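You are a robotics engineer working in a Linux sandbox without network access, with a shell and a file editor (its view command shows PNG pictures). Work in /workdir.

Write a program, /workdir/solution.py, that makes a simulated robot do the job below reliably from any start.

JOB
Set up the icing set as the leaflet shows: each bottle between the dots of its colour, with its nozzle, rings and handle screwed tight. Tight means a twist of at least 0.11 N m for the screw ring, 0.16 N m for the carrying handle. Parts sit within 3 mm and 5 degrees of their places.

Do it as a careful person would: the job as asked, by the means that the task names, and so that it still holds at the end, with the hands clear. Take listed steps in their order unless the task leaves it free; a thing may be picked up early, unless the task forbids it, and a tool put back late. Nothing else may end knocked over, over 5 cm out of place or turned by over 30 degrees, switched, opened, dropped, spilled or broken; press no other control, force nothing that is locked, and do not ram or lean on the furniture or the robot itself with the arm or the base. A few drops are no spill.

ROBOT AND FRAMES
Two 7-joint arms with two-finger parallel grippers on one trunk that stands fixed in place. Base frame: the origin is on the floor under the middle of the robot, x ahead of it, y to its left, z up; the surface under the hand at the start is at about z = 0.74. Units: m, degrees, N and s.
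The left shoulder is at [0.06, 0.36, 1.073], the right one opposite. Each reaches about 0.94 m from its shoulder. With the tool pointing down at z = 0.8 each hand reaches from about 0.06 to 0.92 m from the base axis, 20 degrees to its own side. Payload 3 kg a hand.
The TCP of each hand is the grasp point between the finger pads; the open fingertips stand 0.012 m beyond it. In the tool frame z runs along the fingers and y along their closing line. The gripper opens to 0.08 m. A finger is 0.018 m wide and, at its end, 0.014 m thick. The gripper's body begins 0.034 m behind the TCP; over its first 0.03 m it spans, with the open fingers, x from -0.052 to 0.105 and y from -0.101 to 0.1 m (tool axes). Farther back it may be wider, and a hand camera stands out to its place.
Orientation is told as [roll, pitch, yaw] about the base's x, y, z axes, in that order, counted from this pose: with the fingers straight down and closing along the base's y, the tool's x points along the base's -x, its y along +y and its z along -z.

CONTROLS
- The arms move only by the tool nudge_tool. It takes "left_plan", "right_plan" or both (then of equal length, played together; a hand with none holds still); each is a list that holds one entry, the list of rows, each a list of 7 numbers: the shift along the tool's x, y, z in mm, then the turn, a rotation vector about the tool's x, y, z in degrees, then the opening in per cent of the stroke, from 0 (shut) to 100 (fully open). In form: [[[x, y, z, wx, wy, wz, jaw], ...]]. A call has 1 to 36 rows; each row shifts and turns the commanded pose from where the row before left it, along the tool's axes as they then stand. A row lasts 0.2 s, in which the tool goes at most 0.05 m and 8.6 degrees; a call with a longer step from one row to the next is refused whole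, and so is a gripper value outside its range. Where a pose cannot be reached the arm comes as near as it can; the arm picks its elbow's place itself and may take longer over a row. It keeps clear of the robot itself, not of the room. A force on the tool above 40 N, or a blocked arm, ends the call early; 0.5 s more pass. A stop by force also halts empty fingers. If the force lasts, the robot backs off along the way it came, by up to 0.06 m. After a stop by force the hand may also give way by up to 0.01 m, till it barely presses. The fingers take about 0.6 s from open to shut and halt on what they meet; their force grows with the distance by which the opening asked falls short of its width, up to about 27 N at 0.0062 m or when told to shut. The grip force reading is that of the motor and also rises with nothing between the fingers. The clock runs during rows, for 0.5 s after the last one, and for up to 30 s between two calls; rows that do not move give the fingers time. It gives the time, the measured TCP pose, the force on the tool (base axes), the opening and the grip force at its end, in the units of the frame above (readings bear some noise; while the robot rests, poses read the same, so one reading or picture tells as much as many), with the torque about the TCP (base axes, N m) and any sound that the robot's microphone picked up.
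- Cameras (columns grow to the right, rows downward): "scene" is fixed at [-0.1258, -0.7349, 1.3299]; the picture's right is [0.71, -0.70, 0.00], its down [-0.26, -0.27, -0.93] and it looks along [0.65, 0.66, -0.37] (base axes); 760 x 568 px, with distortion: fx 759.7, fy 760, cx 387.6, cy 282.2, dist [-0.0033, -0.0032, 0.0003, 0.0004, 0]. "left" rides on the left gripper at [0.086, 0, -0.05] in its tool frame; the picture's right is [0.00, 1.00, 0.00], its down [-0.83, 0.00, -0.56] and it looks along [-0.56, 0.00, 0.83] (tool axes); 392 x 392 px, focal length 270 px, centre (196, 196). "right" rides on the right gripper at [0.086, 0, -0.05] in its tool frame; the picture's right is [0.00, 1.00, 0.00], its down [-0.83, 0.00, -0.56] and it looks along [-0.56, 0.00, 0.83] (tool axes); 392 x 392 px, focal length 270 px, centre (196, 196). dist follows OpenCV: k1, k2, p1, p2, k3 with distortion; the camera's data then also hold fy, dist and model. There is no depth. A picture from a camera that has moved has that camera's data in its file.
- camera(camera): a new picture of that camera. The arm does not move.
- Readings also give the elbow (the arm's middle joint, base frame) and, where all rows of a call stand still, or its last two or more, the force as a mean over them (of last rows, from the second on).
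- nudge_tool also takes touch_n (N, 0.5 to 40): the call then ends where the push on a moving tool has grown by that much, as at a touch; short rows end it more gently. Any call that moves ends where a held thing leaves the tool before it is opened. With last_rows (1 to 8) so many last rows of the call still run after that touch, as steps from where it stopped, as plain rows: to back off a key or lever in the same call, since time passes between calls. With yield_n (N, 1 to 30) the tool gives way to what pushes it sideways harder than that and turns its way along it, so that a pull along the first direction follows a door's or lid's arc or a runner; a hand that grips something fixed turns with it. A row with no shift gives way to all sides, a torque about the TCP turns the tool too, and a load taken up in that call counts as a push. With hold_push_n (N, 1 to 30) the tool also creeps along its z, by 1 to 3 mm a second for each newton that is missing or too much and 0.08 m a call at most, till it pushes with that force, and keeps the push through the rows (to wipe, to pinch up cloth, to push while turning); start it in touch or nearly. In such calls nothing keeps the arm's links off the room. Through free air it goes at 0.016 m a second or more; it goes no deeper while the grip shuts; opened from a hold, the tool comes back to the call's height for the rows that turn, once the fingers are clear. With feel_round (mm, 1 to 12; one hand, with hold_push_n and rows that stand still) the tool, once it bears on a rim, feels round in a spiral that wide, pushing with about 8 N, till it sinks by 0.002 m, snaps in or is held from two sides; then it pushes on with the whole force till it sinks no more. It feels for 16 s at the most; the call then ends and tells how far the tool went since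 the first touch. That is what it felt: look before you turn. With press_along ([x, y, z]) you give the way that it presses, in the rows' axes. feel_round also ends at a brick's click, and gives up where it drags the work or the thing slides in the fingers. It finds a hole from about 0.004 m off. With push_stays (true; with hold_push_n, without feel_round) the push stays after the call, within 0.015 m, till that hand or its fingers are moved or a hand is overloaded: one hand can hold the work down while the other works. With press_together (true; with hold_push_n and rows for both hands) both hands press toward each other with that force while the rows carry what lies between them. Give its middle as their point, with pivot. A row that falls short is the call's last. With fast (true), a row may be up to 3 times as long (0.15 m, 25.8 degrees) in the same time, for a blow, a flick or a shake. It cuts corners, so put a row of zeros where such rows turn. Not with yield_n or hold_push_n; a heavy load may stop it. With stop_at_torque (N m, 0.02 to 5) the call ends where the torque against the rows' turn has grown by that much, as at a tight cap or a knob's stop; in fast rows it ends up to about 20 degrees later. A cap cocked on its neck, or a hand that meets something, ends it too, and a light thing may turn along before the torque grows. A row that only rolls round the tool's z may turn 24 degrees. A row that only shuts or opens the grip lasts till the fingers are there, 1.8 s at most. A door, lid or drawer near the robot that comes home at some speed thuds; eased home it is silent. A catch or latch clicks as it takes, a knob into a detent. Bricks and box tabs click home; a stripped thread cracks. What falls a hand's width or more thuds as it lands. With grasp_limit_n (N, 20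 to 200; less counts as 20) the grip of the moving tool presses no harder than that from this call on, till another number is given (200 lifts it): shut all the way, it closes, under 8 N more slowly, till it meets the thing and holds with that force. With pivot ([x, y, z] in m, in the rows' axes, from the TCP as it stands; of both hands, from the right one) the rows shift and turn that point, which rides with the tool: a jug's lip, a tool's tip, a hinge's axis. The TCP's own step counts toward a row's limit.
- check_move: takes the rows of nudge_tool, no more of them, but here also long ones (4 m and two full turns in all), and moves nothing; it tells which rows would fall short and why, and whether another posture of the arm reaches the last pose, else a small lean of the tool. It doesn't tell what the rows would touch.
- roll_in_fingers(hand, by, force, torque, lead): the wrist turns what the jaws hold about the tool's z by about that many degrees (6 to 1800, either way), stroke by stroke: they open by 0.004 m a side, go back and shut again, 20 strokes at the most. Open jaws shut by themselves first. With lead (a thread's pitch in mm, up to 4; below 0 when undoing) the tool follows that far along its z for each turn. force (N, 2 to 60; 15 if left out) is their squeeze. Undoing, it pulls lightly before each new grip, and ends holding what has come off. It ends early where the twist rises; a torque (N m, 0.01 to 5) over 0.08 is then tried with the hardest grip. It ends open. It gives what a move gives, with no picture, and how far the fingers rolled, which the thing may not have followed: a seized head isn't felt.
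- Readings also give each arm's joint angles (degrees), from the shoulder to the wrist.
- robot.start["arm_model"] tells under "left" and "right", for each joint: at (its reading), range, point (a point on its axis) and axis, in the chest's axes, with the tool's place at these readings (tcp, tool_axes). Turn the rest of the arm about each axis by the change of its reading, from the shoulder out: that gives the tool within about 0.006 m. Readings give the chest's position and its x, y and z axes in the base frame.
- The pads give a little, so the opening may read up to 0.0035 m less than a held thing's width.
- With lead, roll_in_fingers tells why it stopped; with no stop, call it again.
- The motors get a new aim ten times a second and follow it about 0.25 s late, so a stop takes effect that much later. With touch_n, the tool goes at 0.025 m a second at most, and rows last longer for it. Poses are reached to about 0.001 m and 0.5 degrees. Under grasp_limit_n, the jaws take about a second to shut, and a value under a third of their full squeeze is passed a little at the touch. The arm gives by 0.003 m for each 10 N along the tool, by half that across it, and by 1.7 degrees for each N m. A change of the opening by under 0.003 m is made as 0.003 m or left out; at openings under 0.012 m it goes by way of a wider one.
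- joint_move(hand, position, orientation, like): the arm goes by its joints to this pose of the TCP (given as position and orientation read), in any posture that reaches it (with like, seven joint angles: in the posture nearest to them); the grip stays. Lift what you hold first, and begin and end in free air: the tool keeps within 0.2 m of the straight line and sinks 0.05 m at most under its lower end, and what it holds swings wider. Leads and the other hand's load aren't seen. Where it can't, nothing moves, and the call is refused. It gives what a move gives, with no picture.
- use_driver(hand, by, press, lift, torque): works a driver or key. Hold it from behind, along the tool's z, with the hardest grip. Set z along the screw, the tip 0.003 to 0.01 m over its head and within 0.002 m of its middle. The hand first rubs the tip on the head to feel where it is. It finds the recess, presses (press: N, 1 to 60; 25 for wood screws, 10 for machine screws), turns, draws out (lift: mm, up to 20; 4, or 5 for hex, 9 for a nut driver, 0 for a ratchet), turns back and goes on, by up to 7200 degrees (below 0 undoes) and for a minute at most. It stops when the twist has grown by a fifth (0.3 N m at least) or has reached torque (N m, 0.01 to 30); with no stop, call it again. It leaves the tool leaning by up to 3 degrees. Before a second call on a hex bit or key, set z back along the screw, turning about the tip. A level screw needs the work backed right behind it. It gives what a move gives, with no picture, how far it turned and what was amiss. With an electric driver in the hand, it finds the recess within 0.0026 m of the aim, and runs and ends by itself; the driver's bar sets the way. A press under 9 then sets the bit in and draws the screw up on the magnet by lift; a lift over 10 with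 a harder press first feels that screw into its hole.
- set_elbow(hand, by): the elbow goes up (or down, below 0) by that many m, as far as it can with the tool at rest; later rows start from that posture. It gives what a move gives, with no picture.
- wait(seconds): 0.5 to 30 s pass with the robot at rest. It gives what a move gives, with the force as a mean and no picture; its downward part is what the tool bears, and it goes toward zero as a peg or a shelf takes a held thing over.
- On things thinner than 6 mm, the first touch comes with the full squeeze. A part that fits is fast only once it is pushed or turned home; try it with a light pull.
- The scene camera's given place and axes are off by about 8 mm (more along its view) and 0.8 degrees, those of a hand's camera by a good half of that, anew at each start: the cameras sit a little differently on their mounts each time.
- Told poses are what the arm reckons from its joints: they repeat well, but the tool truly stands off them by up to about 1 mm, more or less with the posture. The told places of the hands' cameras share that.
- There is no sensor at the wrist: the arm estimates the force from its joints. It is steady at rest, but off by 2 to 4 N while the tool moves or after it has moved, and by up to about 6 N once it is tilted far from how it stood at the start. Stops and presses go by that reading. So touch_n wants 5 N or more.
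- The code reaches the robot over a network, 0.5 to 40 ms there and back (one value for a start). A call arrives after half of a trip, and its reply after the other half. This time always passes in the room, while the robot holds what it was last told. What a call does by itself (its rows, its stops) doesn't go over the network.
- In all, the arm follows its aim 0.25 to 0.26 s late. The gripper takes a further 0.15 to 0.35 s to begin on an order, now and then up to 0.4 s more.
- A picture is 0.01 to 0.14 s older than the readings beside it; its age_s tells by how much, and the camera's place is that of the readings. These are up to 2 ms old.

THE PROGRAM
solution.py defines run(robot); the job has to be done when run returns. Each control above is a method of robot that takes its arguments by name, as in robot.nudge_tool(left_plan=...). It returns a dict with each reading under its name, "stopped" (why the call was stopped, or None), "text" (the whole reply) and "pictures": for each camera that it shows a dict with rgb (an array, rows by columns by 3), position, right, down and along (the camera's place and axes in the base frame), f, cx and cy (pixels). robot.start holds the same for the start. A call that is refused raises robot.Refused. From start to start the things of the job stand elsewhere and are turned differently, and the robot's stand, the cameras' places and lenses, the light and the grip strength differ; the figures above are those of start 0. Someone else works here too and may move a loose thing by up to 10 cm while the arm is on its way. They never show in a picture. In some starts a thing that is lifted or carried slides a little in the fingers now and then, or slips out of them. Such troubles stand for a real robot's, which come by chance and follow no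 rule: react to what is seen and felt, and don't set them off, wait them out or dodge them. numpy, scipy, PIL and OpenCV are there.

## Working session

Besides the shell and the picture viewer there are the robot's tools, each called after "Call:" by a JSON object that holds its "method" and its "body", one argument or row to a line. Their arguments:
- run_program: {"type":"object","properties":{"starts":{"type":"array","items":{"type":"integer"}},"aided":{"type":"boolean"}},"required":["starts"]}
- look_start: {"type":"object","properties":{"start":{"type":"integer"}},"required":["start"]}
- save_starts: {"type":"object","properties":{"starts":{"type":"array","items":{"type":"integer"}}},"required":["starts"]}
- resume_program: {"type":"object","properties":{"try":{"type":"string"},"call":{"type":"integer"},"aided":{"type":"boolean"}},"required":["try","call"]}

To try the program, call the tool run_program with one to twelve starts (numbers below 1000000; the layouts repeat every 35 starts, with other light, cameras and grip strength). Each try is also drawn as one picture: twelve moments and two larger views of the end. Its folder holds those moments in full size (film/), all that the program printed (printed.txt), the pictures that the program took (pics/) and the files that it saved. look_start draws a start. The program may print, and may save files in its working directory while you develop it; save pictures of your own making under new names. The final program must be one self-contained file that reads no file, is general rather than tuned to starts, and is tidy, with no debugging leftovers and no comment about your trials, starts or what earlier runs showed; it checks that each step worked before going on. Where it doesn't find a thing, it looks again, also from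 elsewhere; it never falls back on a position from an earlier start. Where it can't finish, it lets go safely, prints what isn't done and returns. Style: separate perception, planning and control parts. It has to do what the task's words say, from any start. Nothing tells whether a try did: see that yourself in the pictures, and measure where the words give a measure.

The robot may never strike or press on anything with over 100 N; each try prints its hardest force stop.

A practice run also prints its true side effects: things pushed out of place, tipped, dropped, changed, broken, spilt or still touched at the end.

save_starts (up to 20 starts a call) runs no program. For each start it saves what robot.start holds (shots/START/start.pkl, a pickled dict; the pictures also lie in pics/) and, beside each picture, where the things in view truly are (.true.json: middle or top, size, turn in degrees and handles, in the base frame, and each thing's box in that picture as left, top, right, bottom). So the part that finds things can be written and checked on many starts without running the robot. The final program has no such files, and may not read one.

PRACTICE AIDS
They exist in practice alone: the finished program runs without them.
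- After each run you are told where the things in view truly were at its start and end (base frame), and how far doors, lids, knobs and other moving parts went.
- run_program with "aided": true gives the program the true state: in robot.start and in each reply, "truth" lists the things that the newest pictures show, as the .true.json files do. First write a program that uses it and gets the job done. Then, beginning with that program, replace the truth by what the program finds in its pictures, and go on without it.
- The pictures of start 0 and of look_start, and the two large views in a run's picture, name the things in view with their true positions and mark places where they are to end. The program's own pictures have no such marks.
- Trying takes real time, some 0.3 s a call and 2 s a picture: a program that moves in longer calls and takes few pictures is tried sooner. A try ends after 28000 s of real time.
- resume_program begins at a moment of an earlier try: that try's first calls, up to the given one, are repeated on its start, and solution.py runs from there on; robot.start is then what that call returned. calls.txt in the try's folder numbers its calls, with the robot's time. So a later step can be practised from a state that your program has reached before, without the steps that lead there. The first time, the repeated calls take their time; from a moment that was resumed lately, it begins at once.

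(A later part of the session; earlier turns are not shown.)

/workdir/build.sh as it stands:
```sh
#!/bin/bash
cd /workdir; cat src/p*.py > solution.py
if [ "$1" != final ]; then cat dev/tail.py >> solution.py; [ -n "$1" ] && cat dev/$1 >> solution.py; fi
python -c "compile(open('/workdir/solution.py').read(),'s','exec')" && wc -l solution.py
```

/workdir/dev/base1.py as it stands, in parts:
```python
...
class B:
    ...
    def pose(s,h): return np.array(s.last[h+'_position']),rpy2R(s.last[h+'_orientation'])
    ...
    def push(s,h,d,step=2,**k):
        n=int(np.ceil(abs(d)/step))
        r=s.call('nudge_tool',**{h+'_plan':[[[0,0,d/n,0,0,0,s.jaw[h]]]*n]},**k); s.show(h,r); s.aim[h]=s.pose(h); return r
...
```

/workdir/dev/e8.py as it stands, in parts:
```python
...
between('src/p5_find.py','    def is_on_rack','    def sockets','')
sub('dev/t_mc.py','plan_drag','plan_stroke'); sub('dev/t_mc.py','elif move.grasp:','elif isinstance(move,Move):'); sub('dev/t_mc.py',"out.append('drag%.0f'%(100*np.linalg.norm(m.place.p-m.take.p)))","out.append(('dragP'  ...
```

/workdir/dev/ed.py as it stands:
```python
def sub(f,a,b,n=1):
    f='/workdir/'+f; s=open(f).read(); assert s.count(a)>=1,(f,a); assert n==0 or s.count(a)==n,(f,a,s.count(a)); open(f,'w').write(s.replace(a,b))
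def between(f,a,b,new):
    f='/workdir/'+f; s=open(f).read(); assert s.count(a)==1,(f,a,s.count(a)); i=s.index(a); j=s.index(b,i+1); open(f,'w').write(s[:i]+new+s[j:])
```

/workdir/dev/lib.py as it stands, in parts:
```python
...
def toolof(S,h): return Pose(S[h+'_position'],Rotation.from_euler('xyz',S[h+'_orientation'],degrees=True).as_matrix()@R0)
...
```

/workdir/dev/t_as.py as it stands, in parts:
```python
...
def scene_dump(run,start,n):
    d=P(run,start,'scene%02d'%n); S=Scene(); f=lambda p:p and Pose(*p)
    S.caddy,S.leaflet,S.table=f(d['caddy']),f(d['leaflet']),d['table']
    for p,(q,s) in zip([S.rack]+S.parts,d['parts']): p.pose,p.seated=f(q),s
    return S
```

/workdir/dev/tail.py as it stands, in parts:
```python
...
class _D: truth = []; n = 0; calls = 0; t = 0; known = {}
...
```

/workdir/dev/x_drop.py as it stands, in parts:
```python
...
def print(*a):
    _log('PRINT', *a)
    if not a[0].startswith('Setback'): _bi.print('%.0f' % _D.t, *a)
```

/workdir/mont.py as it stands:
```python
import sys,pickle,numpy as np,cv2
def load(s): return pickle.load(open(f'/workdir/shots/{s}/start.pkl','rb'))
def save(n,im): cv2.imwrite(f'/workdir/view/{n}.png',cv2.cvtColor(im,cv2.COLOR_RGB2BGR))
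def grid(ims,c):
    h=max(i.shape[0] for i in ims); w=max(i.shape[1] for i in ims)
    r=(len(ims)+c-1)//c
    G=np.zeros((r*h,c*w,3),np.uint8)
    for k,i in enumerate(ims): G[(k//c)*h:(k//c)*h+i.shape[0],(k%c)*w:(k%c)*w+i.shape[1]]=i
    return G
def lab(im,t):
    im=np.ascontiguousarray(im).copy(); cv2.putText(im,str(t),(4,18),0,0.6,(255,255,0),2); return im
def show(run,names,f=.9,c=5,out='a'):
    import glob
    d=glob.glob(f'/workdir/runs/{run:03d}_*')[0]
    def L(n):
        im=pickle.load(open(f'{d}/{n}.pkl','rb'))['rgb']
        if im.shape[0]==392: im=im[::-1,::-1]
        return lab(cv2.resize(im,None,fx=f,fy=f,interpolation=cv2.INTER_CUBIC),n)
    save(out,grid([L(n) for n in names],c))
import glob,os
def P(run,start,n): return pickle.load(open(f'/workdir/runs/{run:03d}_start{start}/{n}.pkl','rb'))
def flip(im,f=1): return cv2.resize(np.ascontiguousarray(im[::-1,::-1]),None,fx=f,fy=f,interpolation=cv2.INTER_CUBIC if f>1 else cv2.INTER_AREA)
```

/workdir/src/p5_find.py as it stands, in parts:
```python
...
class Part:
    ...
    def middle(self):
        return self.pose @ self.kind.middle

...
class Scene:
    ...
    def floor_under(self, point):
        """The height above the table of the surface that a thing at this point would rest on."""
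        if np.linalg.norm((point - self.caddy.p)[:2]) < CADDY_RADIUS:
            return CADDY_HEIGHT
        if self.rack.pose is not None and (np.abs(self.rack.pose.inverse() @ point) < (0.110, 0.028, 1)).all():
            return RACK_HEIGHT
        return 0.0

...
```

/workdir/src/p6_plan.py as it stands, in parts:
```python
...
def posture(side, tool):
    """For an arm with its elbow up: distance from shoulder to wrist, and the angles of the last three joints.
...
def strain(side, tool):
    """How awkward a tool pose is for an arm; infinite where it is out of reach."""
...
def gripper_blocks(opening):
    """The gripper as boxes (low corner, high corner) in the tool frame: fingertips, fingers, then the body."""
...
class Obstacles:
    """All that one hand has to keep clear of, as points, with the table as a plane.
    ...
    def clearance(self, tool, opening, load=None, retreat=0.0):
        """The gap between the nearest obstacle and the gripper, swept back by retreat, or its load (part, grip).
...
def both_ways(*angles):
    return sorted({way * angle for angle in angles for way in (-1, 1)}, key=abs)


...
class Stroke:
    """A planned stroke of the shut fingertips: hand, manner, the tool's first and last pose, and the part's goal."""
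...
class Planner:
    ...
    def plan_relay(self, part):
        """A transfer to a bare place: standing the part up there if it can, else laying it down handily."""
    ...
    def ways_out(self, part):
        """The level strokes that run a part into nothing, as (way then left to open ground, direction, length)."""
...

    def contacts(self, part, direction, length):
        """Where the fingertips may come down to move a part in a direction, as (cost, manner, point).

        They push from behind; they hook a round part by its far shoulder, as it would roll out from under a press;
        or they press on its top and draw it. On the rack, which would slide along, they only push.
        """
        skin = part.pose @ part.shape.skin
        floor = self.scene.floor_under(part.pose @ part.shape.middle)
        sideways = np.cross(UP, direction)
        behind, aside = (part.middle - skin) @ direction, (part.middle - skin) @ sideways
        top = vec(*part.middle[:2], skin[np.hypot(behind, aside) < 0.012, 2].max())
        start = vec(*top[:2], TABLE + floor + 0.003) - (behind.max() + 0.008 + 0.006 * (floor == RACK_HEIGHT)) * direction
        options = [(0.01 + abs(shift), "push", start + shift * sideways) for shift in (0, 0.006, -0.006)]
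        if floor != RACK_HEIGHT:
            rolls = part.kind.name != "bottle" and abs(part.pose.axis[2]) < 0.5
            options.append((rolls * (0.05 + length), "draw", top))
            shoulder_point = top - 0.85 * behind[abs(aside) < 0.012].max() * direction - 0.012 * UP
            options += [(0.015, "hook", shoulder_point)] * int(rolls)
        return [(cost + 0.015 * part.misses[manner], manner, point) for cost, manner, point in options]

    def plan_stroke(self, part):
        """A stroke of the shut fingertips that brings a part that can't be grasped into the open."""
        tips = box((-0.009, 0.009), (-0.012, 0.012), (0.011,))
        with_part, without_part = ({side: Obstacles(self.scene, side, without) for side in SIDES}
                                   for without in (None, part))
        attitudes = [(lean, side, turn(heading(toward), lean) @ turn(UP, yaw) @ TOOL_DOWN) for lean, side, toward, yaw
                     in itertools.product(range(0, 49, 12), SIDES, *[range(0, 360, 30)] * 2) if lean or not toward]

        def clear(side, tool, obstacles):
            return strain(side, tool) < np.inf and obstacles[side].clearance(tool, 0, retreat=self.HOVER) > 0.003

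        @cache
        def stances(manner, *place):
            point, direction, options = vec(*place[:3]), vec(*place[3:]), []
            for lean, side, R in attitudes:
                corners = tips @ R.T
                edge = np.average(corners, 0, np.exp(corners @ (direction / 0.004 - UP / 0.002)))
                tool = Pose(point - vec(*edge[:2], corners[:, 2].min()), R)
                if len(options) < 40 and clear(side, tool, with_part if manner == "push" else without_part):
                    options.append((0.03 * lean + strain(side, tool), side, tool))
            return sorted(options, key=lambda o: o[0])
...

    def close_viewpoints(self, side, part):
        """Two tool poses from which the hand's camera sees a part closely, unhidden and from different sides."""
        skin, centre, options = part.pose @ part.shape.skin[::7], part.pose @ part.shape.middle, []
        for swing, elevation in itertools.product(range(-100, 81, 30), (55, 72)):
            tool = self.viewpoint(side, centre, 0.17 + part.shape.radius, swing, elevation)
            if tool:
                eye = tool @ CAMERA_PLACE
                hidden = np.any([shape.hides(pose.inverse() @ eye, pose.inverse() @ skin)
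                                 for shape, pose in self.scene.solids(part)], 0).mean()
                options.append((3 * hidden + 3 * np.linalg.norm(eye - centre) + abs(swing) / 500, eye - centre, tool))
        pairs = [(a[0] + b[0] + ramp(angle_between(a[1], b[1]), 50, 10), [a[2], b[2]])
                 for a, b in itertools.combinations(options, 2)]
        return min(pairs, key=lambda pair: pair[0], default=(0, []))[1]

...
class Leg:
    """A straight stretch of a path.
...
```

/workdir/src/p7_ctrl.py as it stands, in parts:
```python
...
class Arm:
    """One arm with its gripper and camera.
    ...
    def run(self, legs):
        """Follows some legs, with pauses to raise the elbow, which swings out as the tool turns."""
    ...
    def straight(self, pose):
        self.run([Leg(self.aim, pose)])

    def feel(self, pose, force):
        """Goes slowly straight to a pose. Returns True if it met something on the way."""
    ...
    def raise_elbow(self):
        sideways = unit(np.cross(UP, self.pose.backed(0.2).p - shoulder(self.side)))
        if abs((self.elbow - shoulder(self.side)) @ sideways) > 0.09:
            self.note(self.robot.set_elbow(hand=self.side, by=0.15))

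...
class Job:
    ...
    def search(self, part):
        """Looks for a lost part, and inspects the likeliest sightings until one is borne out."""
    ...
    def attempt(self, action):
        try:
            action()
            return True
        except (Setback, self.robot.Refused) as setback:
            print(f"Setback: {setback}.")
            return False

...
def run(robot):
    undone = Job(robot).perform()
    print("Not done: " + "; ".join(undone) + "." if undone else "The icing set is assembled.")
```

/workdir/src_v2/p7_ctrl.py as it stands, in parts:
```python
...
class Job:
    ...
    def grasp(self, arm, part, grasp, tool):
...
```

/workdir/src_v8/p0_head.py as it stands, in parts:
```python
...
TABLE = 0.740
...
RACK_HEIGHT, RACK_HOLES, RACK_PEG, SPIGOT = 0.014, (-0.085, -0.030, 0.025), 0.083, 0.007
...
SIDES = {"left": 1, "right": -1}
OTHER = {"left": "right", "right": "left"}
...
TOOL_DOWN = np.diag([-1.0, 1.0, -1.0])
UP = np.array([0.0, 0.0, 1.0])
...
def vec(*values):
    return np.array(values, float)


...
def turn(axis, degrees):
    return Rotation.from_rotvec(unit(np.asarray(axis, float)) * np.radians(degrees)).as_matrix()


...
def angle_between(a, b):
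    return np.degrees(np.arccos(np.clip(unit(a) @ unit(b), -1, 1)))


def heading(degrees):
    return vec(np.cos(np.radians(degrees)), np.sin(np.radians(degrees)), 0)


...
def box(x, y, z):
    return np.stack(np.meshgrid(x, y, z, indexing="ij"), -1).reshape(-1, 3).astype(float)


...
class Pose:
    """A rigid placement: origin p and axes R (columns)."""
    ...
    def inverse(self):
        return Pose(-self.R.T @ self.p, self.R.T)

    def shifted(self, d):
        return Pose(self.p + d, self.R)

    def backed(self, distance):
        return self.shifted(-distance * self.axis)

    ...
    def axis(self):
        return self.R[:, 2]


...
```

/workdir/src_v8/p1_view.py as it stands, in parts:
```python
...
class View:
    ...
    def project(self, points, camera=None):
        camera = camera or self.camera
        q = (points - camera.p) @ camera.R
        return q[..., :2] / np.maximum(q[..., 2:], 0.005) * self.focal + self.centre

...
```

View /workdir/start0/pics/000_scene.png

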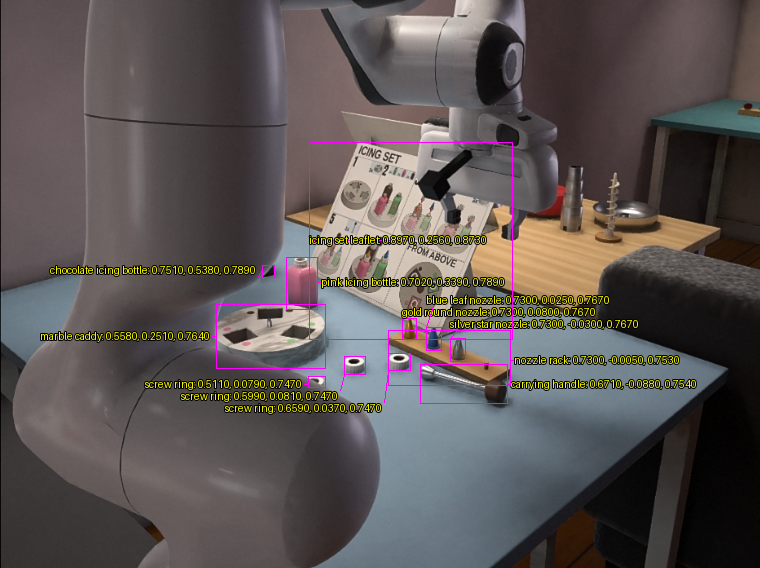

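```bash
cd /workdir; ls shots | head -30 | tr '\n' ' '; ls shots/35 shots/35/pics; cat start0/pics/000_scene.json | head -c 900; grep -n "def " mont.py
```

```text
0 1 10 11 12 13 14 15 16 17 18 19 2 20 21 22 23 24 25 26 27 28 29 3 30 31 32 33 34 4 {"position": [-0.1258, -0.7349, 1.3299], "right": [0.7104, -0.7038, 0.0], "down": [-0.2636, -0.266, -0.9272], "along": [0.6526, 0.6587, -0.3745], "f": 759.7, "cx": 387.6, "cy": 282.2, "fy": 760.0, "dist": [-0.0033, -0.0032, 0.0003, 0.0004, 0], "model": "radial", "age_s": 0.107}2:def load(s): return pickle.load(open(f'/workdir/shots/{s}/start.pkl','rb'))
3:def save(n,im): cv2.imwrite(f'/workdir/view/{n}.png',cv2.cvtColor(im,cv2.COLOR_RGB2BGR))
4:def grid(ims,c):
10:def lab(im,t):
12:def show(run,names,f=.9,c=5,out='a'):
15:    def L(n):
21:def P(run,start,n): return pickle.load(open(f'/workdir/runs/{run:03d}_start{start}/{n}.pkl','rb'))
22:def flip(im,f=1): return cv2.resize(np.ascontiguousarray(im[::-1,::-1]),None,fx=f,fy=f,interpolation=cv2.INTER_CUBIC if f>1 else cv2.INTER_AREA)ls: cannot access 'shots/35': No such file or directory
ls: cannot access 'shots/35/pics': No such file or directory
```

```bash
cd /workdir/dev; export OMP_NUM_THREADS=1 OPENBLAS_NUM_THREADS=1; cat > t_g.py <<'E'
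from lib import *
def proj(p,X):
    R=np.array([p['right'],p['down'],p['along']]).T; q=(X-np.array(p['position']))@R
    return q[...,:2]/q[...,2:]*p['f']+vec(p['cx'],p['cy'])
def wire(im,uv,col):
    for i in range(8):
        for b in (1,2,4):
            if not i&b: cv2.line(im,tuple(map(int,uv[i])),tuple(map(int,uv[i|b])),col,1,cv2.LINE_AA)
NEW=[((-0.033,-0.102,-0.105),(0.033,0.102,-0.036)),((0.07,-0.016,-0.072),(0.105,0.016,-0.034)),((0.03,-0.008,-0.11),(0.09,0.008,-0.05))]
if __name__=='__main__':
  ims=[]
  for s in (0,3,7,12,20,28):
    S=load(s); p=S['pictures']['scene']; T=toolof(S,'right'); c=proj(p,T@vec(0.02,0,-0.06)); f=4
    im=cv2.resize(cv2.getRectSubPix(p['rgb'],(190,170),tuple(map(float,c))),None,fx=f,fy=f,interpolation=cv2.INTER_CUBIC); im=(255*(im/255)**.6).astype(np.uint8)
    tip=proj(p,T@vec(0,0,0))
    for b in NEW: wire(im,(proj(p,T@box(*np.array(b).T))-c+vec(95,85))*f,(255,255,0))
    for b in gripper_blocks(.08)[:2]: wire(im,(proj(p,T@box(*np.array(b).T))-c+vec(95,85))*f,(255,0,0))
    ims.append(im)
  save('a',grid(ims[:4],2))
E
python t_g.py
```

```text
(no output)
```

View /workdir/view/a.png

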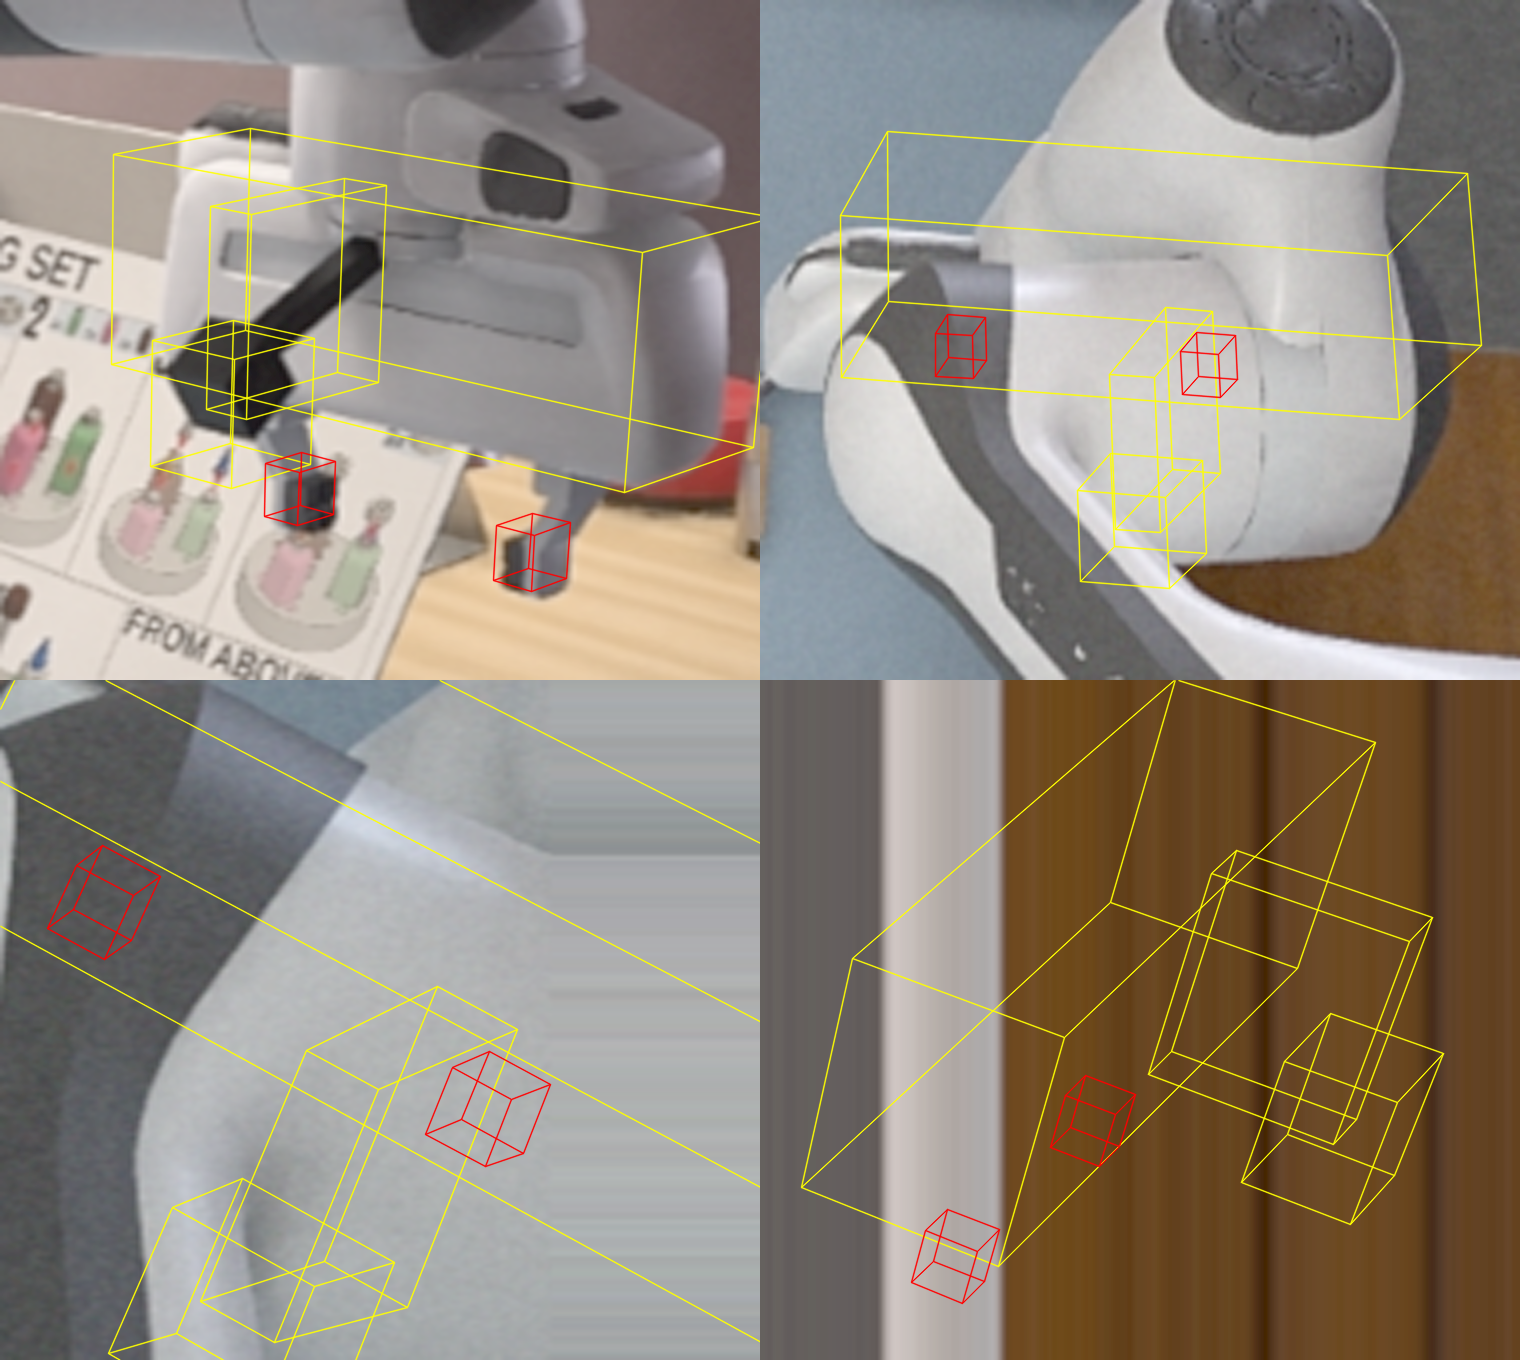

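```bash
cd /workdir/dev; export OMP_NUM_THREADS=1 OPENBLAS_NUM_THREADS=1; cat > t_g2.py <<'E'
from t_g import *
import re
ims=[]
for d in sorted(glob.glob('/workdir/runs/024_start*')):
    st=int(d.split('start')[1]); last={}; armed=False
    if not os.path.exists(d+'/log.txt'): continue
    for l in open(d+'/log.txt'):
        m=re.search(r' #\d+ (?:nudge|set_e) (.) .*?(\[[-\d., ]+\]) (\[[-\d., ]+\]) F',l)
        if m: last[m[1]]=Pose(eval(m[2]),Rotation.from_euler('xyz',eval(m[3]),degrees=True).as_matrix()@R0)
        if 'hand_over' in l: armed=True
        m=re.search(r'view (\d+) (\w+)',l)
        if m and armed:
            armed=False; v=V(24,st,int(m[1])); T=last[OTHER[m[2]][0]]
            uv=v.project(T@vec(0,0,-0.06))
            if (uv>0).all() and (uv<392).all() and len(ims)<6:
                im=cv2.resize((255*(v.rgb/255)**.7).astype(np.uint8),None,fx=1.3,fy=1.3)
                for b in NEW: wire(im,v.project(T@box(*np.array(b).T))*1.3,(255,255,0))
                ims.append(im); print(st,m[1],(T.inverse()@v.camera.p).round(2))
save('a',grid(ims,3))
E
python t_g2.py
```

```text
101 60 [0.   0.02 0.22]
101 125 [0.   0.   0.22]
102 51 [-0.    0.01  0.22]
102 102 [-0.01  0.02  0.22]
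90 73 [-0.    0.01  0.22]
92 63 [-0.   -0.    0.22]
```

View /workdir/view/a.png

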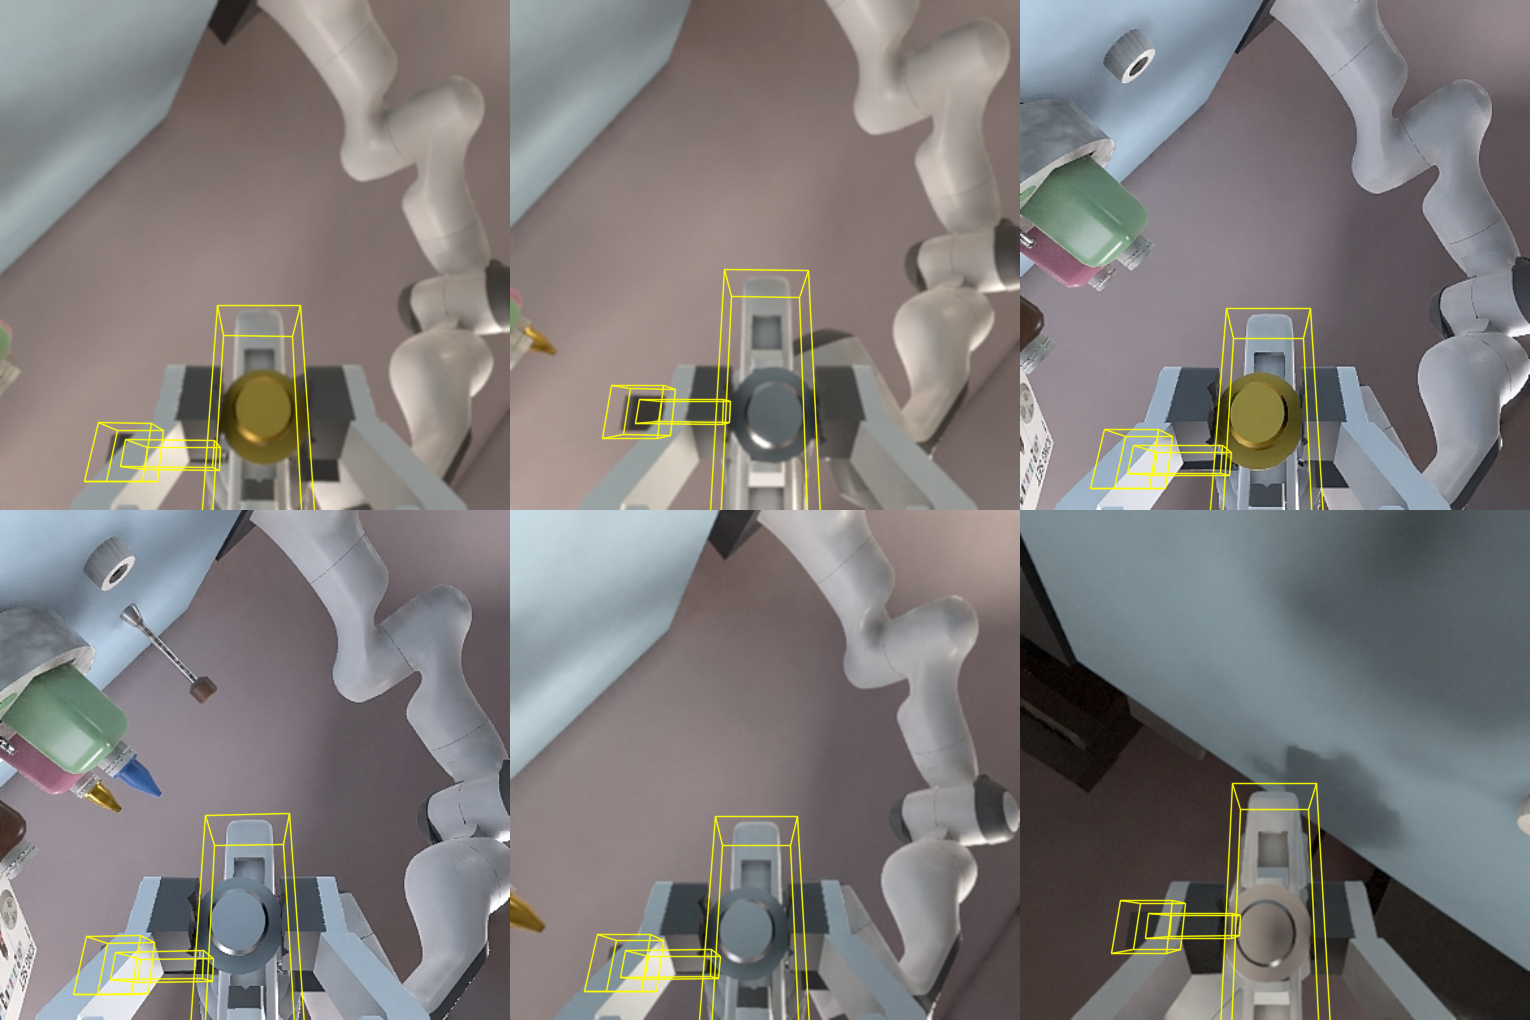

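```bash
cd /workdir/dev; cat > x_probe.py <<'E'
def _perform(s):
    arm = s.arms['right']; arm.jaw = 0.0
    for toward, yaw, leans in ((0, 0, (0, 45, 60, 68, 76, 84)),):
        pass
    base = vec(0.42, -0.2, 0)
    def probe(name, R):
        arm.run([Leg(arm.aim, Pose(base + 0.90 * UP, R), 'right')]); arm.raise_elbow()
        arm.straight(Pose(base + 0.82 * UP, R))
        hit = arm.feel(Pose(base + 0.742 * UP, R), 6)
        up = arm.pose.R.T @ UP
        _bi.print(name, hit, 'down in tool', (-up).round(3), 'height %.4f' % (arm.pose.p[2] - TABLE), 'model %.4f' % (-(gripper_blocks(0) * arm.pose.R[2]).min(1).sum(1).min()), 'F', _D.F)
        arm.straight(Pose(base + 0.90 * UP, R))
    _n = Arm.note
    def note(a, r):
        _D.F = r['right_wrist_force']; return _n(a, r)
    Arm.note = note
    def att(lean, yaw):
        return turn(UP, 75) @ turn((0, 1, 0), -lean) @ turn(UP, yaw) @ TOOL_DOWN
    arm.straight(Pose(vec(0.42, -0.2, 1.0), TOOL_DOWN))
    for lean, yaw in ((0, 0), (45, 180), (60, 180), (68, 180), (76, 180), (84, 180), (60, 160), (50, 150), (40, 135), (30, 90), (40, 45), (30, 0), (40, 0), (40, 25)):
        s.attempt(lambda: probe('lean %d yaw %d' % (lean, yaw), att(lean, yaw)))
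    return []
Job.perform = _perform
E
export OMP_NUM_THREADS=1; python - <<'E'
from lib import *
for lean, yaw in ((0, 0), (45, 180), (60, 180), (68, 180), (76, 180), (84, 180), (60, 160), (50, 150), (40, 135), (30, 90), (40, 45), (30, 0), (40, 0), (40, 25)):
    R=turn(UP, 75) @ turn((0, 1, 0), -lean) @ turn(UP, yaw) @ TOOL_DOWN; T=Pose(vec(.42,-.2,.76),R); print(lean,yaw,(R.T@-UP).round(2),np.round(posture('right',T),2),round(strain('right',T),1))
import json
for s in (0,1,2): print([(t['name'][:8],t['centre'][:2]) for t in json.load(open(glob.glob(f'/workdir/shots/{s}/**/*scene.true.json',recursive=True)[0])) if t['centre'][1]<0.05] if 1 else 0)
E
```

```text
0 0 [0. 0. 1.] [  0.32   0.     5.6  -51.04] 0.4
45 180 [-0.71  0.    0.71] [  0.34 112.88  41.74   9.55] 0.9
60 180 [-0.87  0.    0.5 ] [  0.34 109.38  59.08   2.92] 0.8
68 180 [-0.93  0.    0.37] [  0.35 106.56  68.04  -0.16] 0.8
76 180 [-0.97  0.    0.24] [  0.36 103.34  76.66  -2.96] 0.7
84 180 [-0.99  0.    0.1 ] [ 0.37 99.93 84.92 -5.4 ] 0.7
60 160 [-0.81  0.3   0.5 ] [  0.34 109.38  59.08  22.92] 0.9
50 150 [-0.66  0.38  0.64] [  0.34 112.02  47.54  37.2 ] 1.0
40 135 [-0.45  0.45  0.77] [  0.34 113.38  36.01  57.07] 1.0
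30 90 [0.   0.5  0.87] [  0.34 113.57  25.11 107.27] 2.7
40 45 [0.45 0.45 0.77] [   0.34  113.38   36.01 -212.93] inf
30 0 [0.5  0.   0.87] [   0.34  113.57   25.11 -162.73] 1.9
40 0 [0.64 0.   0.77] [   0.34  113.38   36.01 -167.93] 1.3
40 25 [0.58 0.27 0.77] [   0.34  113.38   36.01 -192.93] 1.9Traceback (most recent call last):
  File "<stdin>", line 5, in <module>
TypeError: string indices must be integers, not 'str'
```

```bash
cd /workdir/dev; sed -i 's/vec(0.42, -0.2, 0)/vec(0.47, -0.05, 0)/; s/vec(0.42, -0.2, 1.0)/vec(0.47, -0.05, 1.0)/; s/(30, 90), (40, 45), (30, 0), (40, 0), (40, 25))/(0, 180), (0, 270), (30, 270), (40, 315), (40, 335), (40, 0), (30, 0))/' x_probe.py; cd ..; ./build.sh x_probe.py
```

```text
2427 solution.py
```

Call:
{"method": "run_program", "body": {
  "starts": [0],
  "aided": true
}}

```text
start 0: the program ran to its end; ended at 177 s after 75 calls; force stops 1, the hardest at 40 N; side effects: none; picture: runs/027_start0/film.png
truly, at the start (base frame, m): marble caddy middle [0.558, 0.251, 0.764], turned -98.0 degrees; chocolate icing bottle middle [0.751, 0.538, 0.789], turned 71.0 degrees; silver star nozzle middle [0.73, -0.03, 0.767], turned -90.0 degrees; pink icing bottle middle [0.702, 0.339, 0.789], turned -92.0 degrees; gold round nozzle middle [0.73, 0.08, 0.767], turned -90.0 degrees; green icing bottle middle [0.531, 0.454, 0.789], turned 160.0 degrees; blue leaf nozzle middle [0.73, 0.025, 0.767], turned -90.0 degrees; screw ring middle [0.599, 0.081, 0.747], turned 47.0 degrees; screw ring middle [0.511, 0.079, 0.747], turned -75.0 degrees; screw ring middle [0.659, 0.037, 0.747], turned -73.0 degrees; carrying handle middle [0.671, -0.088, 0.754], turned 8.0 degrees; nozzle rack middle [0.73,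 -0.005, 0.753], turned -90.0 degrees; icing set leaflet middle [0.897, 0.256, 0.873], turned -96.0 degrees
truly, at the end (base frame, m): marble caddy middle [0.558, 0.251, 0.764], turned -98.0 degrees; chocolate icing bottle middle [0.751, 0.538, 0.789], turned 71.0 degrees; silver star nozzle middle [0.73, -0.03, 0.767], turned -90.0 degrees; pink icing bottle middle [0.702, 0.339, 0.789], turned -92.0 degrees; gold round nozzle middle [0.73, 0.08, 0.767], turned -90.0 degrees; green icing bottle middle [0.531, 0.454, 0.789], turned 160.0 degrees; blue leaf nozzle middle [0.73, 0.025, 0.767], turned -90.0 degrees; screw ring middle [0.599, 0.081, 0.747], turned 47.0 degrees; screw ring middle [0.659, 0.037, 0.747], turned -73.0 degrees; carrying handle middle [0.671, -0.088, 0.754], turned 8.0 degrees; nozzle rack middle [0.73, -0.005, 0.753], turned -90.0 degrees; icing set leaflet middle [0.897, 0.256, 0.873], turned -96.0 degrees
lean 0 yaw 0 True down in tool [-0.005 -0.     1.   ] height 0.0123 model 0.0110 F [-0.2, 0.8, 1.2]
lean 45 yaw 180 True down in tool [-0.708  0.     0.706] height 0.0151 model 0.0141 F [0.7, 3.0, 1.3]
lean 60 yaw 180 True down in tool [-0.864 -0.001  0.503] height 0.0223 model 0.0279 F [-0.8, 3.9, 1.9]
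lean 68 yaw 180 True down in tool [-0.927  0.003  0.376] height 0.0315 model 0.0356 F [0.8, 5.3, 1.8]
lean 76 yaw 180 True down in tool [-0.97  -0.004  0.242] height 0.0397 model 0.0424 F [0.7, 4.0, 1.1]
lean 84 yaw 180 True down in tool [-0.994  0.002  0.108] height 0.0470 model 0.0481 F [-1.1, 3.7, 2.2]
lean 60 yaw 160 True down in tool [-0.814  0.296  0.5  ] height 0.0248 model 0.0422 F [-0.7, 3.4, 1.6]
lean 50 yaw 150 True down in tool [-0.667  0.379  0.642] height 0.0226 model 0.0405 F [2.1, 2.5, 1.3]
lean 40 yaw 135 True down in tool [-0.452  0.455  0.767] height 0.0216 model 0.0362 F [0.9, 3.3, 0.4]
lean 0 yaw 180 True down in tool [-0.    -0.002  1.   ] height 0.0123 model 0.0110 F [0.8, 0.4, 0.6]
lean 0 yaw 270 True down in tool [0.002 0.002 1.   ] height 0.0123 model 0.0110 F [0.5, 1.5, -1.4]
lean 30 yaw 270 True down in tool [-0.003 -0.5    0.866] height 0.0172 model 0.0212 F [1.0, 2.2, 1.2]
lean 40 yaw 315 True down in tool [ 0.452 -0.446  0.772] height 0.0207 model 0.0444 F [1.1, 2.5, 3.3]
lean 40 yaw 335 True down in tool [ 0.582 -0.278  0.764] height 0.0216 model 0.0502 F [1.8, 3.9, 1.3]
lean 40 yaw 0 True down in tool [0.641 0.001 0.767] height 0.0235 model 0.0426 F [0.1, 3.8, 0.9]
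177 Setback: stopped in row 24 (right hand): the force on the tool passed its limit at 40 N (the readings are from after the stop); the commanded pose is now the measured one.
177 The icing set is assembled.
sim 177 real 170 calls 75 views 0
```

```bash
cd /workdir; ./J 27 0 150 180 220 | cut -c1-200
```

```text
 151.0 #64 nudge r 5 [0.4694,-0.0517,0.9001] [31,-27,22] op 0.0 j-6,10,43,141,92,18,-82 
 152.5 #65 nudge r 5 [0.4701,-0.0514,0.9002] [20,-36,43] op 0.0 j-5,10,43,141,91,18,-101 
 153.8 #66 nudge r 4 [0.4696,-0.0505,0.819] [20,-36,43] op 0.0 j-3,27,39,133,110,12,-128 
 158.7 #67 nudge r 26 {touch_n: 6} [0.4701,-0.0498,0.7616] [20,-36,43] op 0.0 j3,36,32,128,119,13,-142 STOP stopped in row 21 (right hand): TOUCH 
 160.2 #68 nudge r 5 [0.4689,-0.0499,0.8998] [19,-36,44] op 0.0 j-9,11,47,141,91,16,-101 
 161.8 #69 nudge r 5 [0.4698,-0.0497,0.9002] [-0,-40,76] op 0.0 j-8,11,46,140,91,17,-127 
 163.1 #70 nudge r 4 [0.4699,-0.0497,0.8188] [-0,-40,75] op 0.0 j-3,27,40,133,110,12,-153 
 167.7 #71 nudge r 26 {touch_n: 6} [0.4706,-0.0497,0.7635] [-0,-40,75] op 0.0 j3,35,32,128,119,13,-167 STOP stopped in row 21 (right hand): TOUCH 
 169.3 #72 nudge r 5 [0.4688,-0.0503,0.8999] [0,-40,75] op 0.0 j-9,11,46,141,92,16,-126 
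 170.4 #73 nudge r 3 [0.4697,-0.0502,0.9006] [-0,-30,75] op 0.0 j-3,10,42,143,63,12,-97 
 171.7 #74 nudge r 4 [0.4696,-0.0499,0.8209] [-0,-30,75] op 0.0 j-8,30,49,136,77,-3,-120 
 177.1 #75 nudge r 27 {touch_n: 6} [0.4703,-0.0512,0.7554] [-0,-30,75] op 0.0097 j-19,55,58,133,65,-22,-125 STOP stopped in row 24 (right hand): the force on the tool passed its limit at 40 N (the rea
 177.1 PRINT Setback: stopped in row 24 (right hand): the force on the tool passed its limit at 40 N (the readings are from after the stop); the commanded pose is now the measured one.
 177.1 PRINT The icing set is assembled.
```

```bash
cd /workdir/dev; export OMP_NUM_THREADS=1 OPENBLAS_NUM_THREADS=1; python - <<'E'
from ed import *
between('src/p6_plan.py','    return np.array(blocks + [((-0.036','\n\ndef gripper_points','''    body = [((-0.023, -0.101, -0.06), (0.023, 0.101, -0.034)), ((-0.034, -0.101, -0.11), (0.034, 0.101, -0.06)),
            ((-0.053, -0.02, -0.11), (0.09, 0.02, -0.041)), ((0.09, -0.018, -0.08), (0.107, 0.018, -0.05)),
            ((-0.06, -0.06, -0.27), (0.06, 0.06, -0.11))]
    return np.array(blocks + body)
''')
E
cat > t_pl.py <<'E'
from t_as import *
d=lambda m:m and (m.side,round(float(m.cost),1),m.manner,m.first.p.round(3).tolist(),(m.last.p-m.first.p).round(3).tolist(),int(angle_between(m.first.axis,-UP)))
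for a in sys.argv[1:]:
    run,st,dump,idx=map(int,a.split(':')); S=scene_dump(run,st,dump); part=S.parts[idx]; Pl=Planner(S); t0=time.time()
    m=Pl.plan_relay(part)
    print(a,part.middle.round(3),part.pose.axis.round(1),'relay',m and (round(float(m.cost),1),np.round(m.grasp.key,3).tolist()),d(Pl.plan_stroke(part)),'%.0fs'%(time.time()-t0),flush=True)
E
(python t_pl.py 24:101:18:8 24:101:21:8 24:102:15:8 24:102:18:8 24:90:5:7 24:90:8:7 > /tmp/a.txt &  python t_pl.py 26:96:2:7 26:96:5:7 26:96:8:7 26:96:11:7 26:96:17:7 26:96:20:7 > /tmp/b.txt; wait); cat /tmp/a.txt /tmp/b.txt; cat t_mc.py
```

```text
24:101:18:8 [ 0.655 -0.012  0.749] [-0.9  0.4 -0.2] relay None ('right', 12.6, 'push', [0.696, -0.021, 0.757], [-0.153, 0.041, 0.0], 11) 14s
24:101:21:8 [ 0.644 -0.005  0.748] [-0.9  0.4 -0.3] relay None ('right', 12.4, 'push', [0.684, -0.015, 0.759], [-0.153, 0.041, 0.0], 24) 17s
24:102:15:8 [0.636 0.01  0.75 ] [ 0.9 -0.3 -0.2] relay (6.4, [0.021, -82.0, 0.028, 0.009]) ('right', 12.4, 'push', [0.661, 0.033, 0.756], [-0.083, -0.083, 0.0], 11) 13s
24:102:18:8 [ 0.624 -0.007  0.75 ] [ 0.9 -0.3 -0.3] relay (3.9, [0.02, -94.0, 0.028, 0.009]) ('right', 12.4, 'push', [0.64, 0.014, 0.757], [-0.069, -0.069, 0.0], 11) 13s
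24:90:5:7 [ 0.795 -0.018  0.749] [ 0.9  0.3 -0.3] relay None ('right', 12.8, 'hook', [0.811, 0.002, 0.768], [-0.099, -0.099, 0.0], 24) 14s
24:90:8:7 [ 0.786 -0.035  0.749] [ 1.  -0.1 -0.3] relay None ('right', 12.4, 'hook', [0.802, -0.021, 0.768], [-0.13, -0.075, 0.0], 24) 14s
26:96:2:7 [0.811 0.078 0.751] [-0.5  0.9 -0.3] relay None ('left', 16.0, 'hook', [0.826, 0.086, 0.768], [-0.087, -0.05, 0.0], 24) 15s
26:96:5:7 [0.797 0.076 0.751] [-0.   1.  -0.3] relay None ('left', 16.3, 'hook', [0.81, 0.094, 0.769], [-0.078, -0.078, 0.0], 24) 17s
26:96:8:7 [0.793 0.074 0.75 ] [-0.   1.  -0.3] relay None ('left', 15.1, 'hook', [0.807, 0.08, 0.768], [-0.087, -0.023, 0.0], 24) 12s
26:96:11:7 [0.744 0.086 0.751] [ 0.9  0.4 -0.3] relay None ('right', 17.2, 'draw', [0.751, 0.084, 0.782], [-0.113, -0.065, 0.0], 36) 62s
26:96:17:7 [0.742 0.087 0.751] [ 0.9  0.4 -0.3] relay None ('right', 16.9, 'draw', [0.742, 0.085, 0.779], [-0.087, -0.05, 0.0], 48) 63s
from t_plan import *
import multiprocessing as mp
LAY=[int(x) for x in os.listdir('/workdir/shots') if x.isdigit()]
def make(seed,kind):
    rng=np.random.default_rng(seed)
    while True:
        n=rng.choice(LAY); S=scene_of(n)
        if not(any(p.pose is None for p in S.parts) or S.caddy is None or S.leaflet is None or S.rack.pose is None): break
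    steps=[(S.bottles[c],lambda c=c:S.pocket(c)) for c in COLOURS]+[(S.nozzles[c],lambda c=c:S.on_neck(c,NECK_TOP-SPIGOT)) for c in COLOURS]+[(r,lambda c=c:S.on_neck(c,RING_SEAT)) for r,c in zip(S.rings,COLOURS)]+[(S.handle,lambda:S.on_stud(0))]
    k={'bottle':0,'nozzle':3,'ring':6,'handle':9}[kind]+(rng.integers(3) if kind!='handle' else 0)
    for p,g in steps[:k]: p.pose=g(); p.seated=True
    part,goal=steps[k][0],steps[k][1](); p0=part.pose.p
    while True:
        c=p0+unit((goal.p-p0)*vec(1,1,0))*rng.uniform(0,.1)+rng.normal(0,.05,3); c[2]=TABLE
        tilt={'bottle':90,'nozzle':106,'handle':87.5,'ring':rng.choice([0,180,180,90])}[kind]
        pose=laid(part.shape,c+S.floor_under(c)*UP,tilt,rng.uniform(0,360))
        if not S.on_table(c,.01): continue
        things=np.vstack([q@sh.skin for sh,q in S.solids(part)]); things=things[things[:,2]>c[2]+S.floor_under(c)+.002]
        if block_distance(part.shape.boxes,pose.inverse()@things)>0 and not S.clashes(part,pose): break
    part.pose=pose; return n,S,part,goal
def one(a):
    seed,kind=a; n,S,part,goal=make(seed,kind); Pl=Planner(S); out=[]; t0=time.time(); st=kind in('ring','handle'); p0=part.middle.round(3).tolist(); ok=False
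    def relay(p,m):
        g=m.onward.goal if m.onward else m.goal
        if p.kind.name=='ring' and abs(g.axis[2])<.95: g=laid(p.shape,vec(*g.p[:2],TABLE),0 if g.axis[2]>0 else 180,0)
        p.pose=g
    for _ in range(10):
        direct=Pl.plan(part,[(0,goal)],st) if part.pose.axis[2]>.5 else None; move=direct
        if direct is None or direct.cost>3.3:
            detour=Pl.plan_relay(part); move=detour if detour and (direct is None or detour.cost+1.5<direct.cost) else direct
            move=move or Pl.plan_stroke(part)
            if move is None or move.cost>3.3:
                o=Pl.plan_clearing(part,move.cost if move else np.inf)
                if o: relay(o,Pl.plan_relay(o)); out.append('clear:'+o.kind.name); continue
        if move is None: out.append('NOWAY'); break
        if move is direct: out.append('take%.0f'%move.cost); ok=True; break
        elif isinstance(move,Move): relay(part,move); out.append(('ho' if move.onward else 'up' if is_upright(move.goal) else 'lay')+'%.0f'%move.cost)
        else:
            m=move; part.pose=m.goal; out.append(('dragP' if m.pushing else 'drag')+'%.0f'%(100*np.linalg.norm(m.last.p-m.first.p)))
            c=vec(*part.middle[:2],TABLE); part.pose=part.pose.shifted(UP*(TABLE+S.floor_under(c)-(part.pose@part.shape.points)[:,2].min()))
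    return ok,seed,int(n),p0,out,time.time()-t0
if __name__=='__main__':
    kind=sys.argv[1]; N=eval(sys.argv[2])
    with mp.Pool(2) as p: R=p.map(one,[(s,kind) for s in N],1)
    for r in R:
        if not r[0] or len(r[4])>3 or "dragP" in str(r[4]): print(*r[:4],*r[4],'%.0fs'%r[5])
    print(kind,sum(r[0] for r in R),'of',len(R),'drag in',sum(any('drag' in x for x in r[4]) for r in R),'clear in',sum(any('clear' in x for x in r[4]) for r in R),'mean %.0fs'%np.mean([r[5] for r in R]))Traceback (most recent call last):
  File "/workdir/dev/t_pl.py", line 5, in <module>
    m=Pl.plan_relay(part)
  File "/workdir/src/p6_plan.py", line 305, in plan_relay
    move = self.plan_righting(part, part.pose)
  File "/workdir/src/p6_plan.py", line 297, in plan_righting
    elif kind in ("ring", "nozzle") and start.axis[2] < 0.5:
                                        ^^^^^^^^^^
AttributeError: 'NoneType' object has no attribute 'axis'
```

```bash
cd /workdir/dev; export OMP_NUM_THREADS=1 OPENBLAS_NUM_THREADS=1; python - <<'E'
from ed import *
f='src/p6_plan.py'
between(f,'    def contacts(self','    def close_viewpoints','''    def contacts(self, part, direction, length):
        """Where the fingertips may come down to move a part some way in a direction, as (cost, manner, point).

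        They push from behind; they hook a round part by its far shoulder, as it would roll out from under a press;
        or they press on its top and draw it. On the rack, which would slide along, they only push.
        """
        skin = part.pose @ part.shape.skin
        floor = self.scene.floor_under(part.pose @ part.shape.middle)
        rolls, on_rack = part.kind.name != "bottle" and abs(part.pose.axis[2]) < 0.5, floor == RACK_HEIGHT
        sideways = np.cross(UP, direction)
        behind, aside = (part.middle - skin) @ direction, (part.middle - skin) @ sideways
        top = vec(*part.middle[:2], skin[np.hypot(behind, aside) < 0.012, 2].max())
        back = vec(*top[:2], TABLE + floor + 0.003) - (behind.max() + 0.008 + 0.006 * on_rack) * direction
        far_shoulder = top - 0.85 * behind[abs(aside) < 0.012].max() * direction - 0.012 * UP
        options = [] if on_rack else [(rolls * (0.05 + length), "draw", top)]
        for shift in both_ways(0, 0.006, 0.012):
            options.append((0.01 + 2 * abs(shift), "push", back + shift * sideways))
            options += [(0.015 + 2 * abs(shift), "hook", far_shoulder + shift * sideways)] * int(rolls and not on_rack)
        return [(cost + 0.015 * part.misses[manner], manner, point) for cost, manner, point in options]

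    def attitudes(self, point):
        """The hands and tool attitudes with which a point is well within reach, as (side, axes), handiest first."""
        options = []
        for side, lean, toward, yaw in itertools.product(SIDES, range(0, 49, 12), *[range(0, 360, 30)] * 2):
            tool = Pose(point, turn(heading(toward), lean) @ turn(UP, yaw) @ TOOL_DOWN)
            if lean or not toward:
                options.append((0.03 * lean + max(strain(side, tool), strain(side, tool.backed(self.HOVER))), side, tool.R))
        return [(side, R) for cost, side, R in sorted(options, key=lambda o: o[0]) if cost < 4.5]

    def plan_stroke(self, part):
        """A stroke of the shut fingertips that brings a part that can't be grasped into the open."""
        tips, attitudes = box((-0.009, 0.009), (-0.012, 0.012), (0.011,)), self.attitudes(part.middle + 0.02 * UP)
        with_part, without_part = ({side: Obstacles(self.scene, side, without) for side in SIDES}
                                   for without in (None, part))

        def clear(side, tool, obstacles):
            return obstacles[side].clearance(tool, 0, retreat=self.HOVER) > 0.003 and strain(side, tool) < np.inf

        @cache
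        def stances(manner, point, direction):
            options = []
            for side, R in attitudes:
                corners = tips @ R.T
                edge = np.average(corners, 0, np.exp(corners @ (vec(*direction) / 0.004 - UP / 0.002)))
                tool = Pose(point - vec(*edge[:2], corners[:, 2].min()), R)
                if len(options) < 20 and clear(side, tool, with_part if manner == "push" else without_part):
                    options.append((side, tool))
            return options

        strokes = [(way + cost, manner, point, direction, length) for way, direction, length in self.ways_out(part)
                   for cost, manner, point in self.contacts(part, direction, length)]
        for cost, manner, point, direction, length in sorted(strokes, key=lambda s: s[0]):
            travel = (length + 0.008 * (manner == "push")) * direction
            for side, tool in stances(manner, tuple(point), tuple(direction * (manner != "draw"))):
                path = [tool.shifted(share * travel) for share in (1, 0.8, 0.6, 0.4, 0.2)]
                if all(clear(side, pose, without_part) for pose in path + [tool.shifted(0.02 * UP)]):
                    return Stroke(self.STROKE_COST + 30 * max(cost, 0), side, manner, tool, path[0],
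                                  part.pose.shifted(length * direction))
        return None

''')
sub('dev/t_mc.py',"('dragP' if m.pushing else 'drag')","'drag-'+m.manner")
sub('dev/t_mc.py','''c[2]=TABLE
''','''c[2]=TABLE
        if os.environ.get('RIM'): c=S.caddy.p+rng.uniform(.1,.125)*heading(rng.uniform(0,360)); c[2]=TABLE
''')
sub('dev/t_mc.py','"dragP" in','"drag-draw" in')
E
(python t_pl.py 26:96:11:7 > /tmp/a.txt &  python t_pl.py 26:96:17:7 26:96:19:7  > /tmp/b.txt; wait); cat /tmp/a.txt /tmp/b.txt; RIM=1 timeout 500 python t_mc.py nozzle "range(16)"
```

```text
26:96:11:7 [0.744 0.086 0.751] [ 0.9  0.4 -0.3] relay None ('left', 12.5, 'hook', [0.775, 0.08, 0.767], [-0.145, -0.039, 0.0], 36) 30s
26:96:17:7 [0.742 0.087 0.751] [ 0.9  0.4 -0.3] relay None ('left', 12.5, 'hook', [0.772, 0.081, 0.768], [-0.145, -0.039, 0.0], 36) 23s
26:96:19:7 [0.743 0.089 0.751] [ 0.8  0.5 -0.3] relay None ('left', 12.5, 'hook', [0.773, 0.083, 0.768], [-0.145, -0.039, 0.0], 36) 23s
False 4 10 [0.831, 0.07, 0.749] NOWAY 20s
True 15 1 [0.688, 0.231, 0.749] drag-draw9 drag-hook8 ho1 take0 78s
nozzle 15 of 16 drag in 11 clear in 0 mean 31s
```

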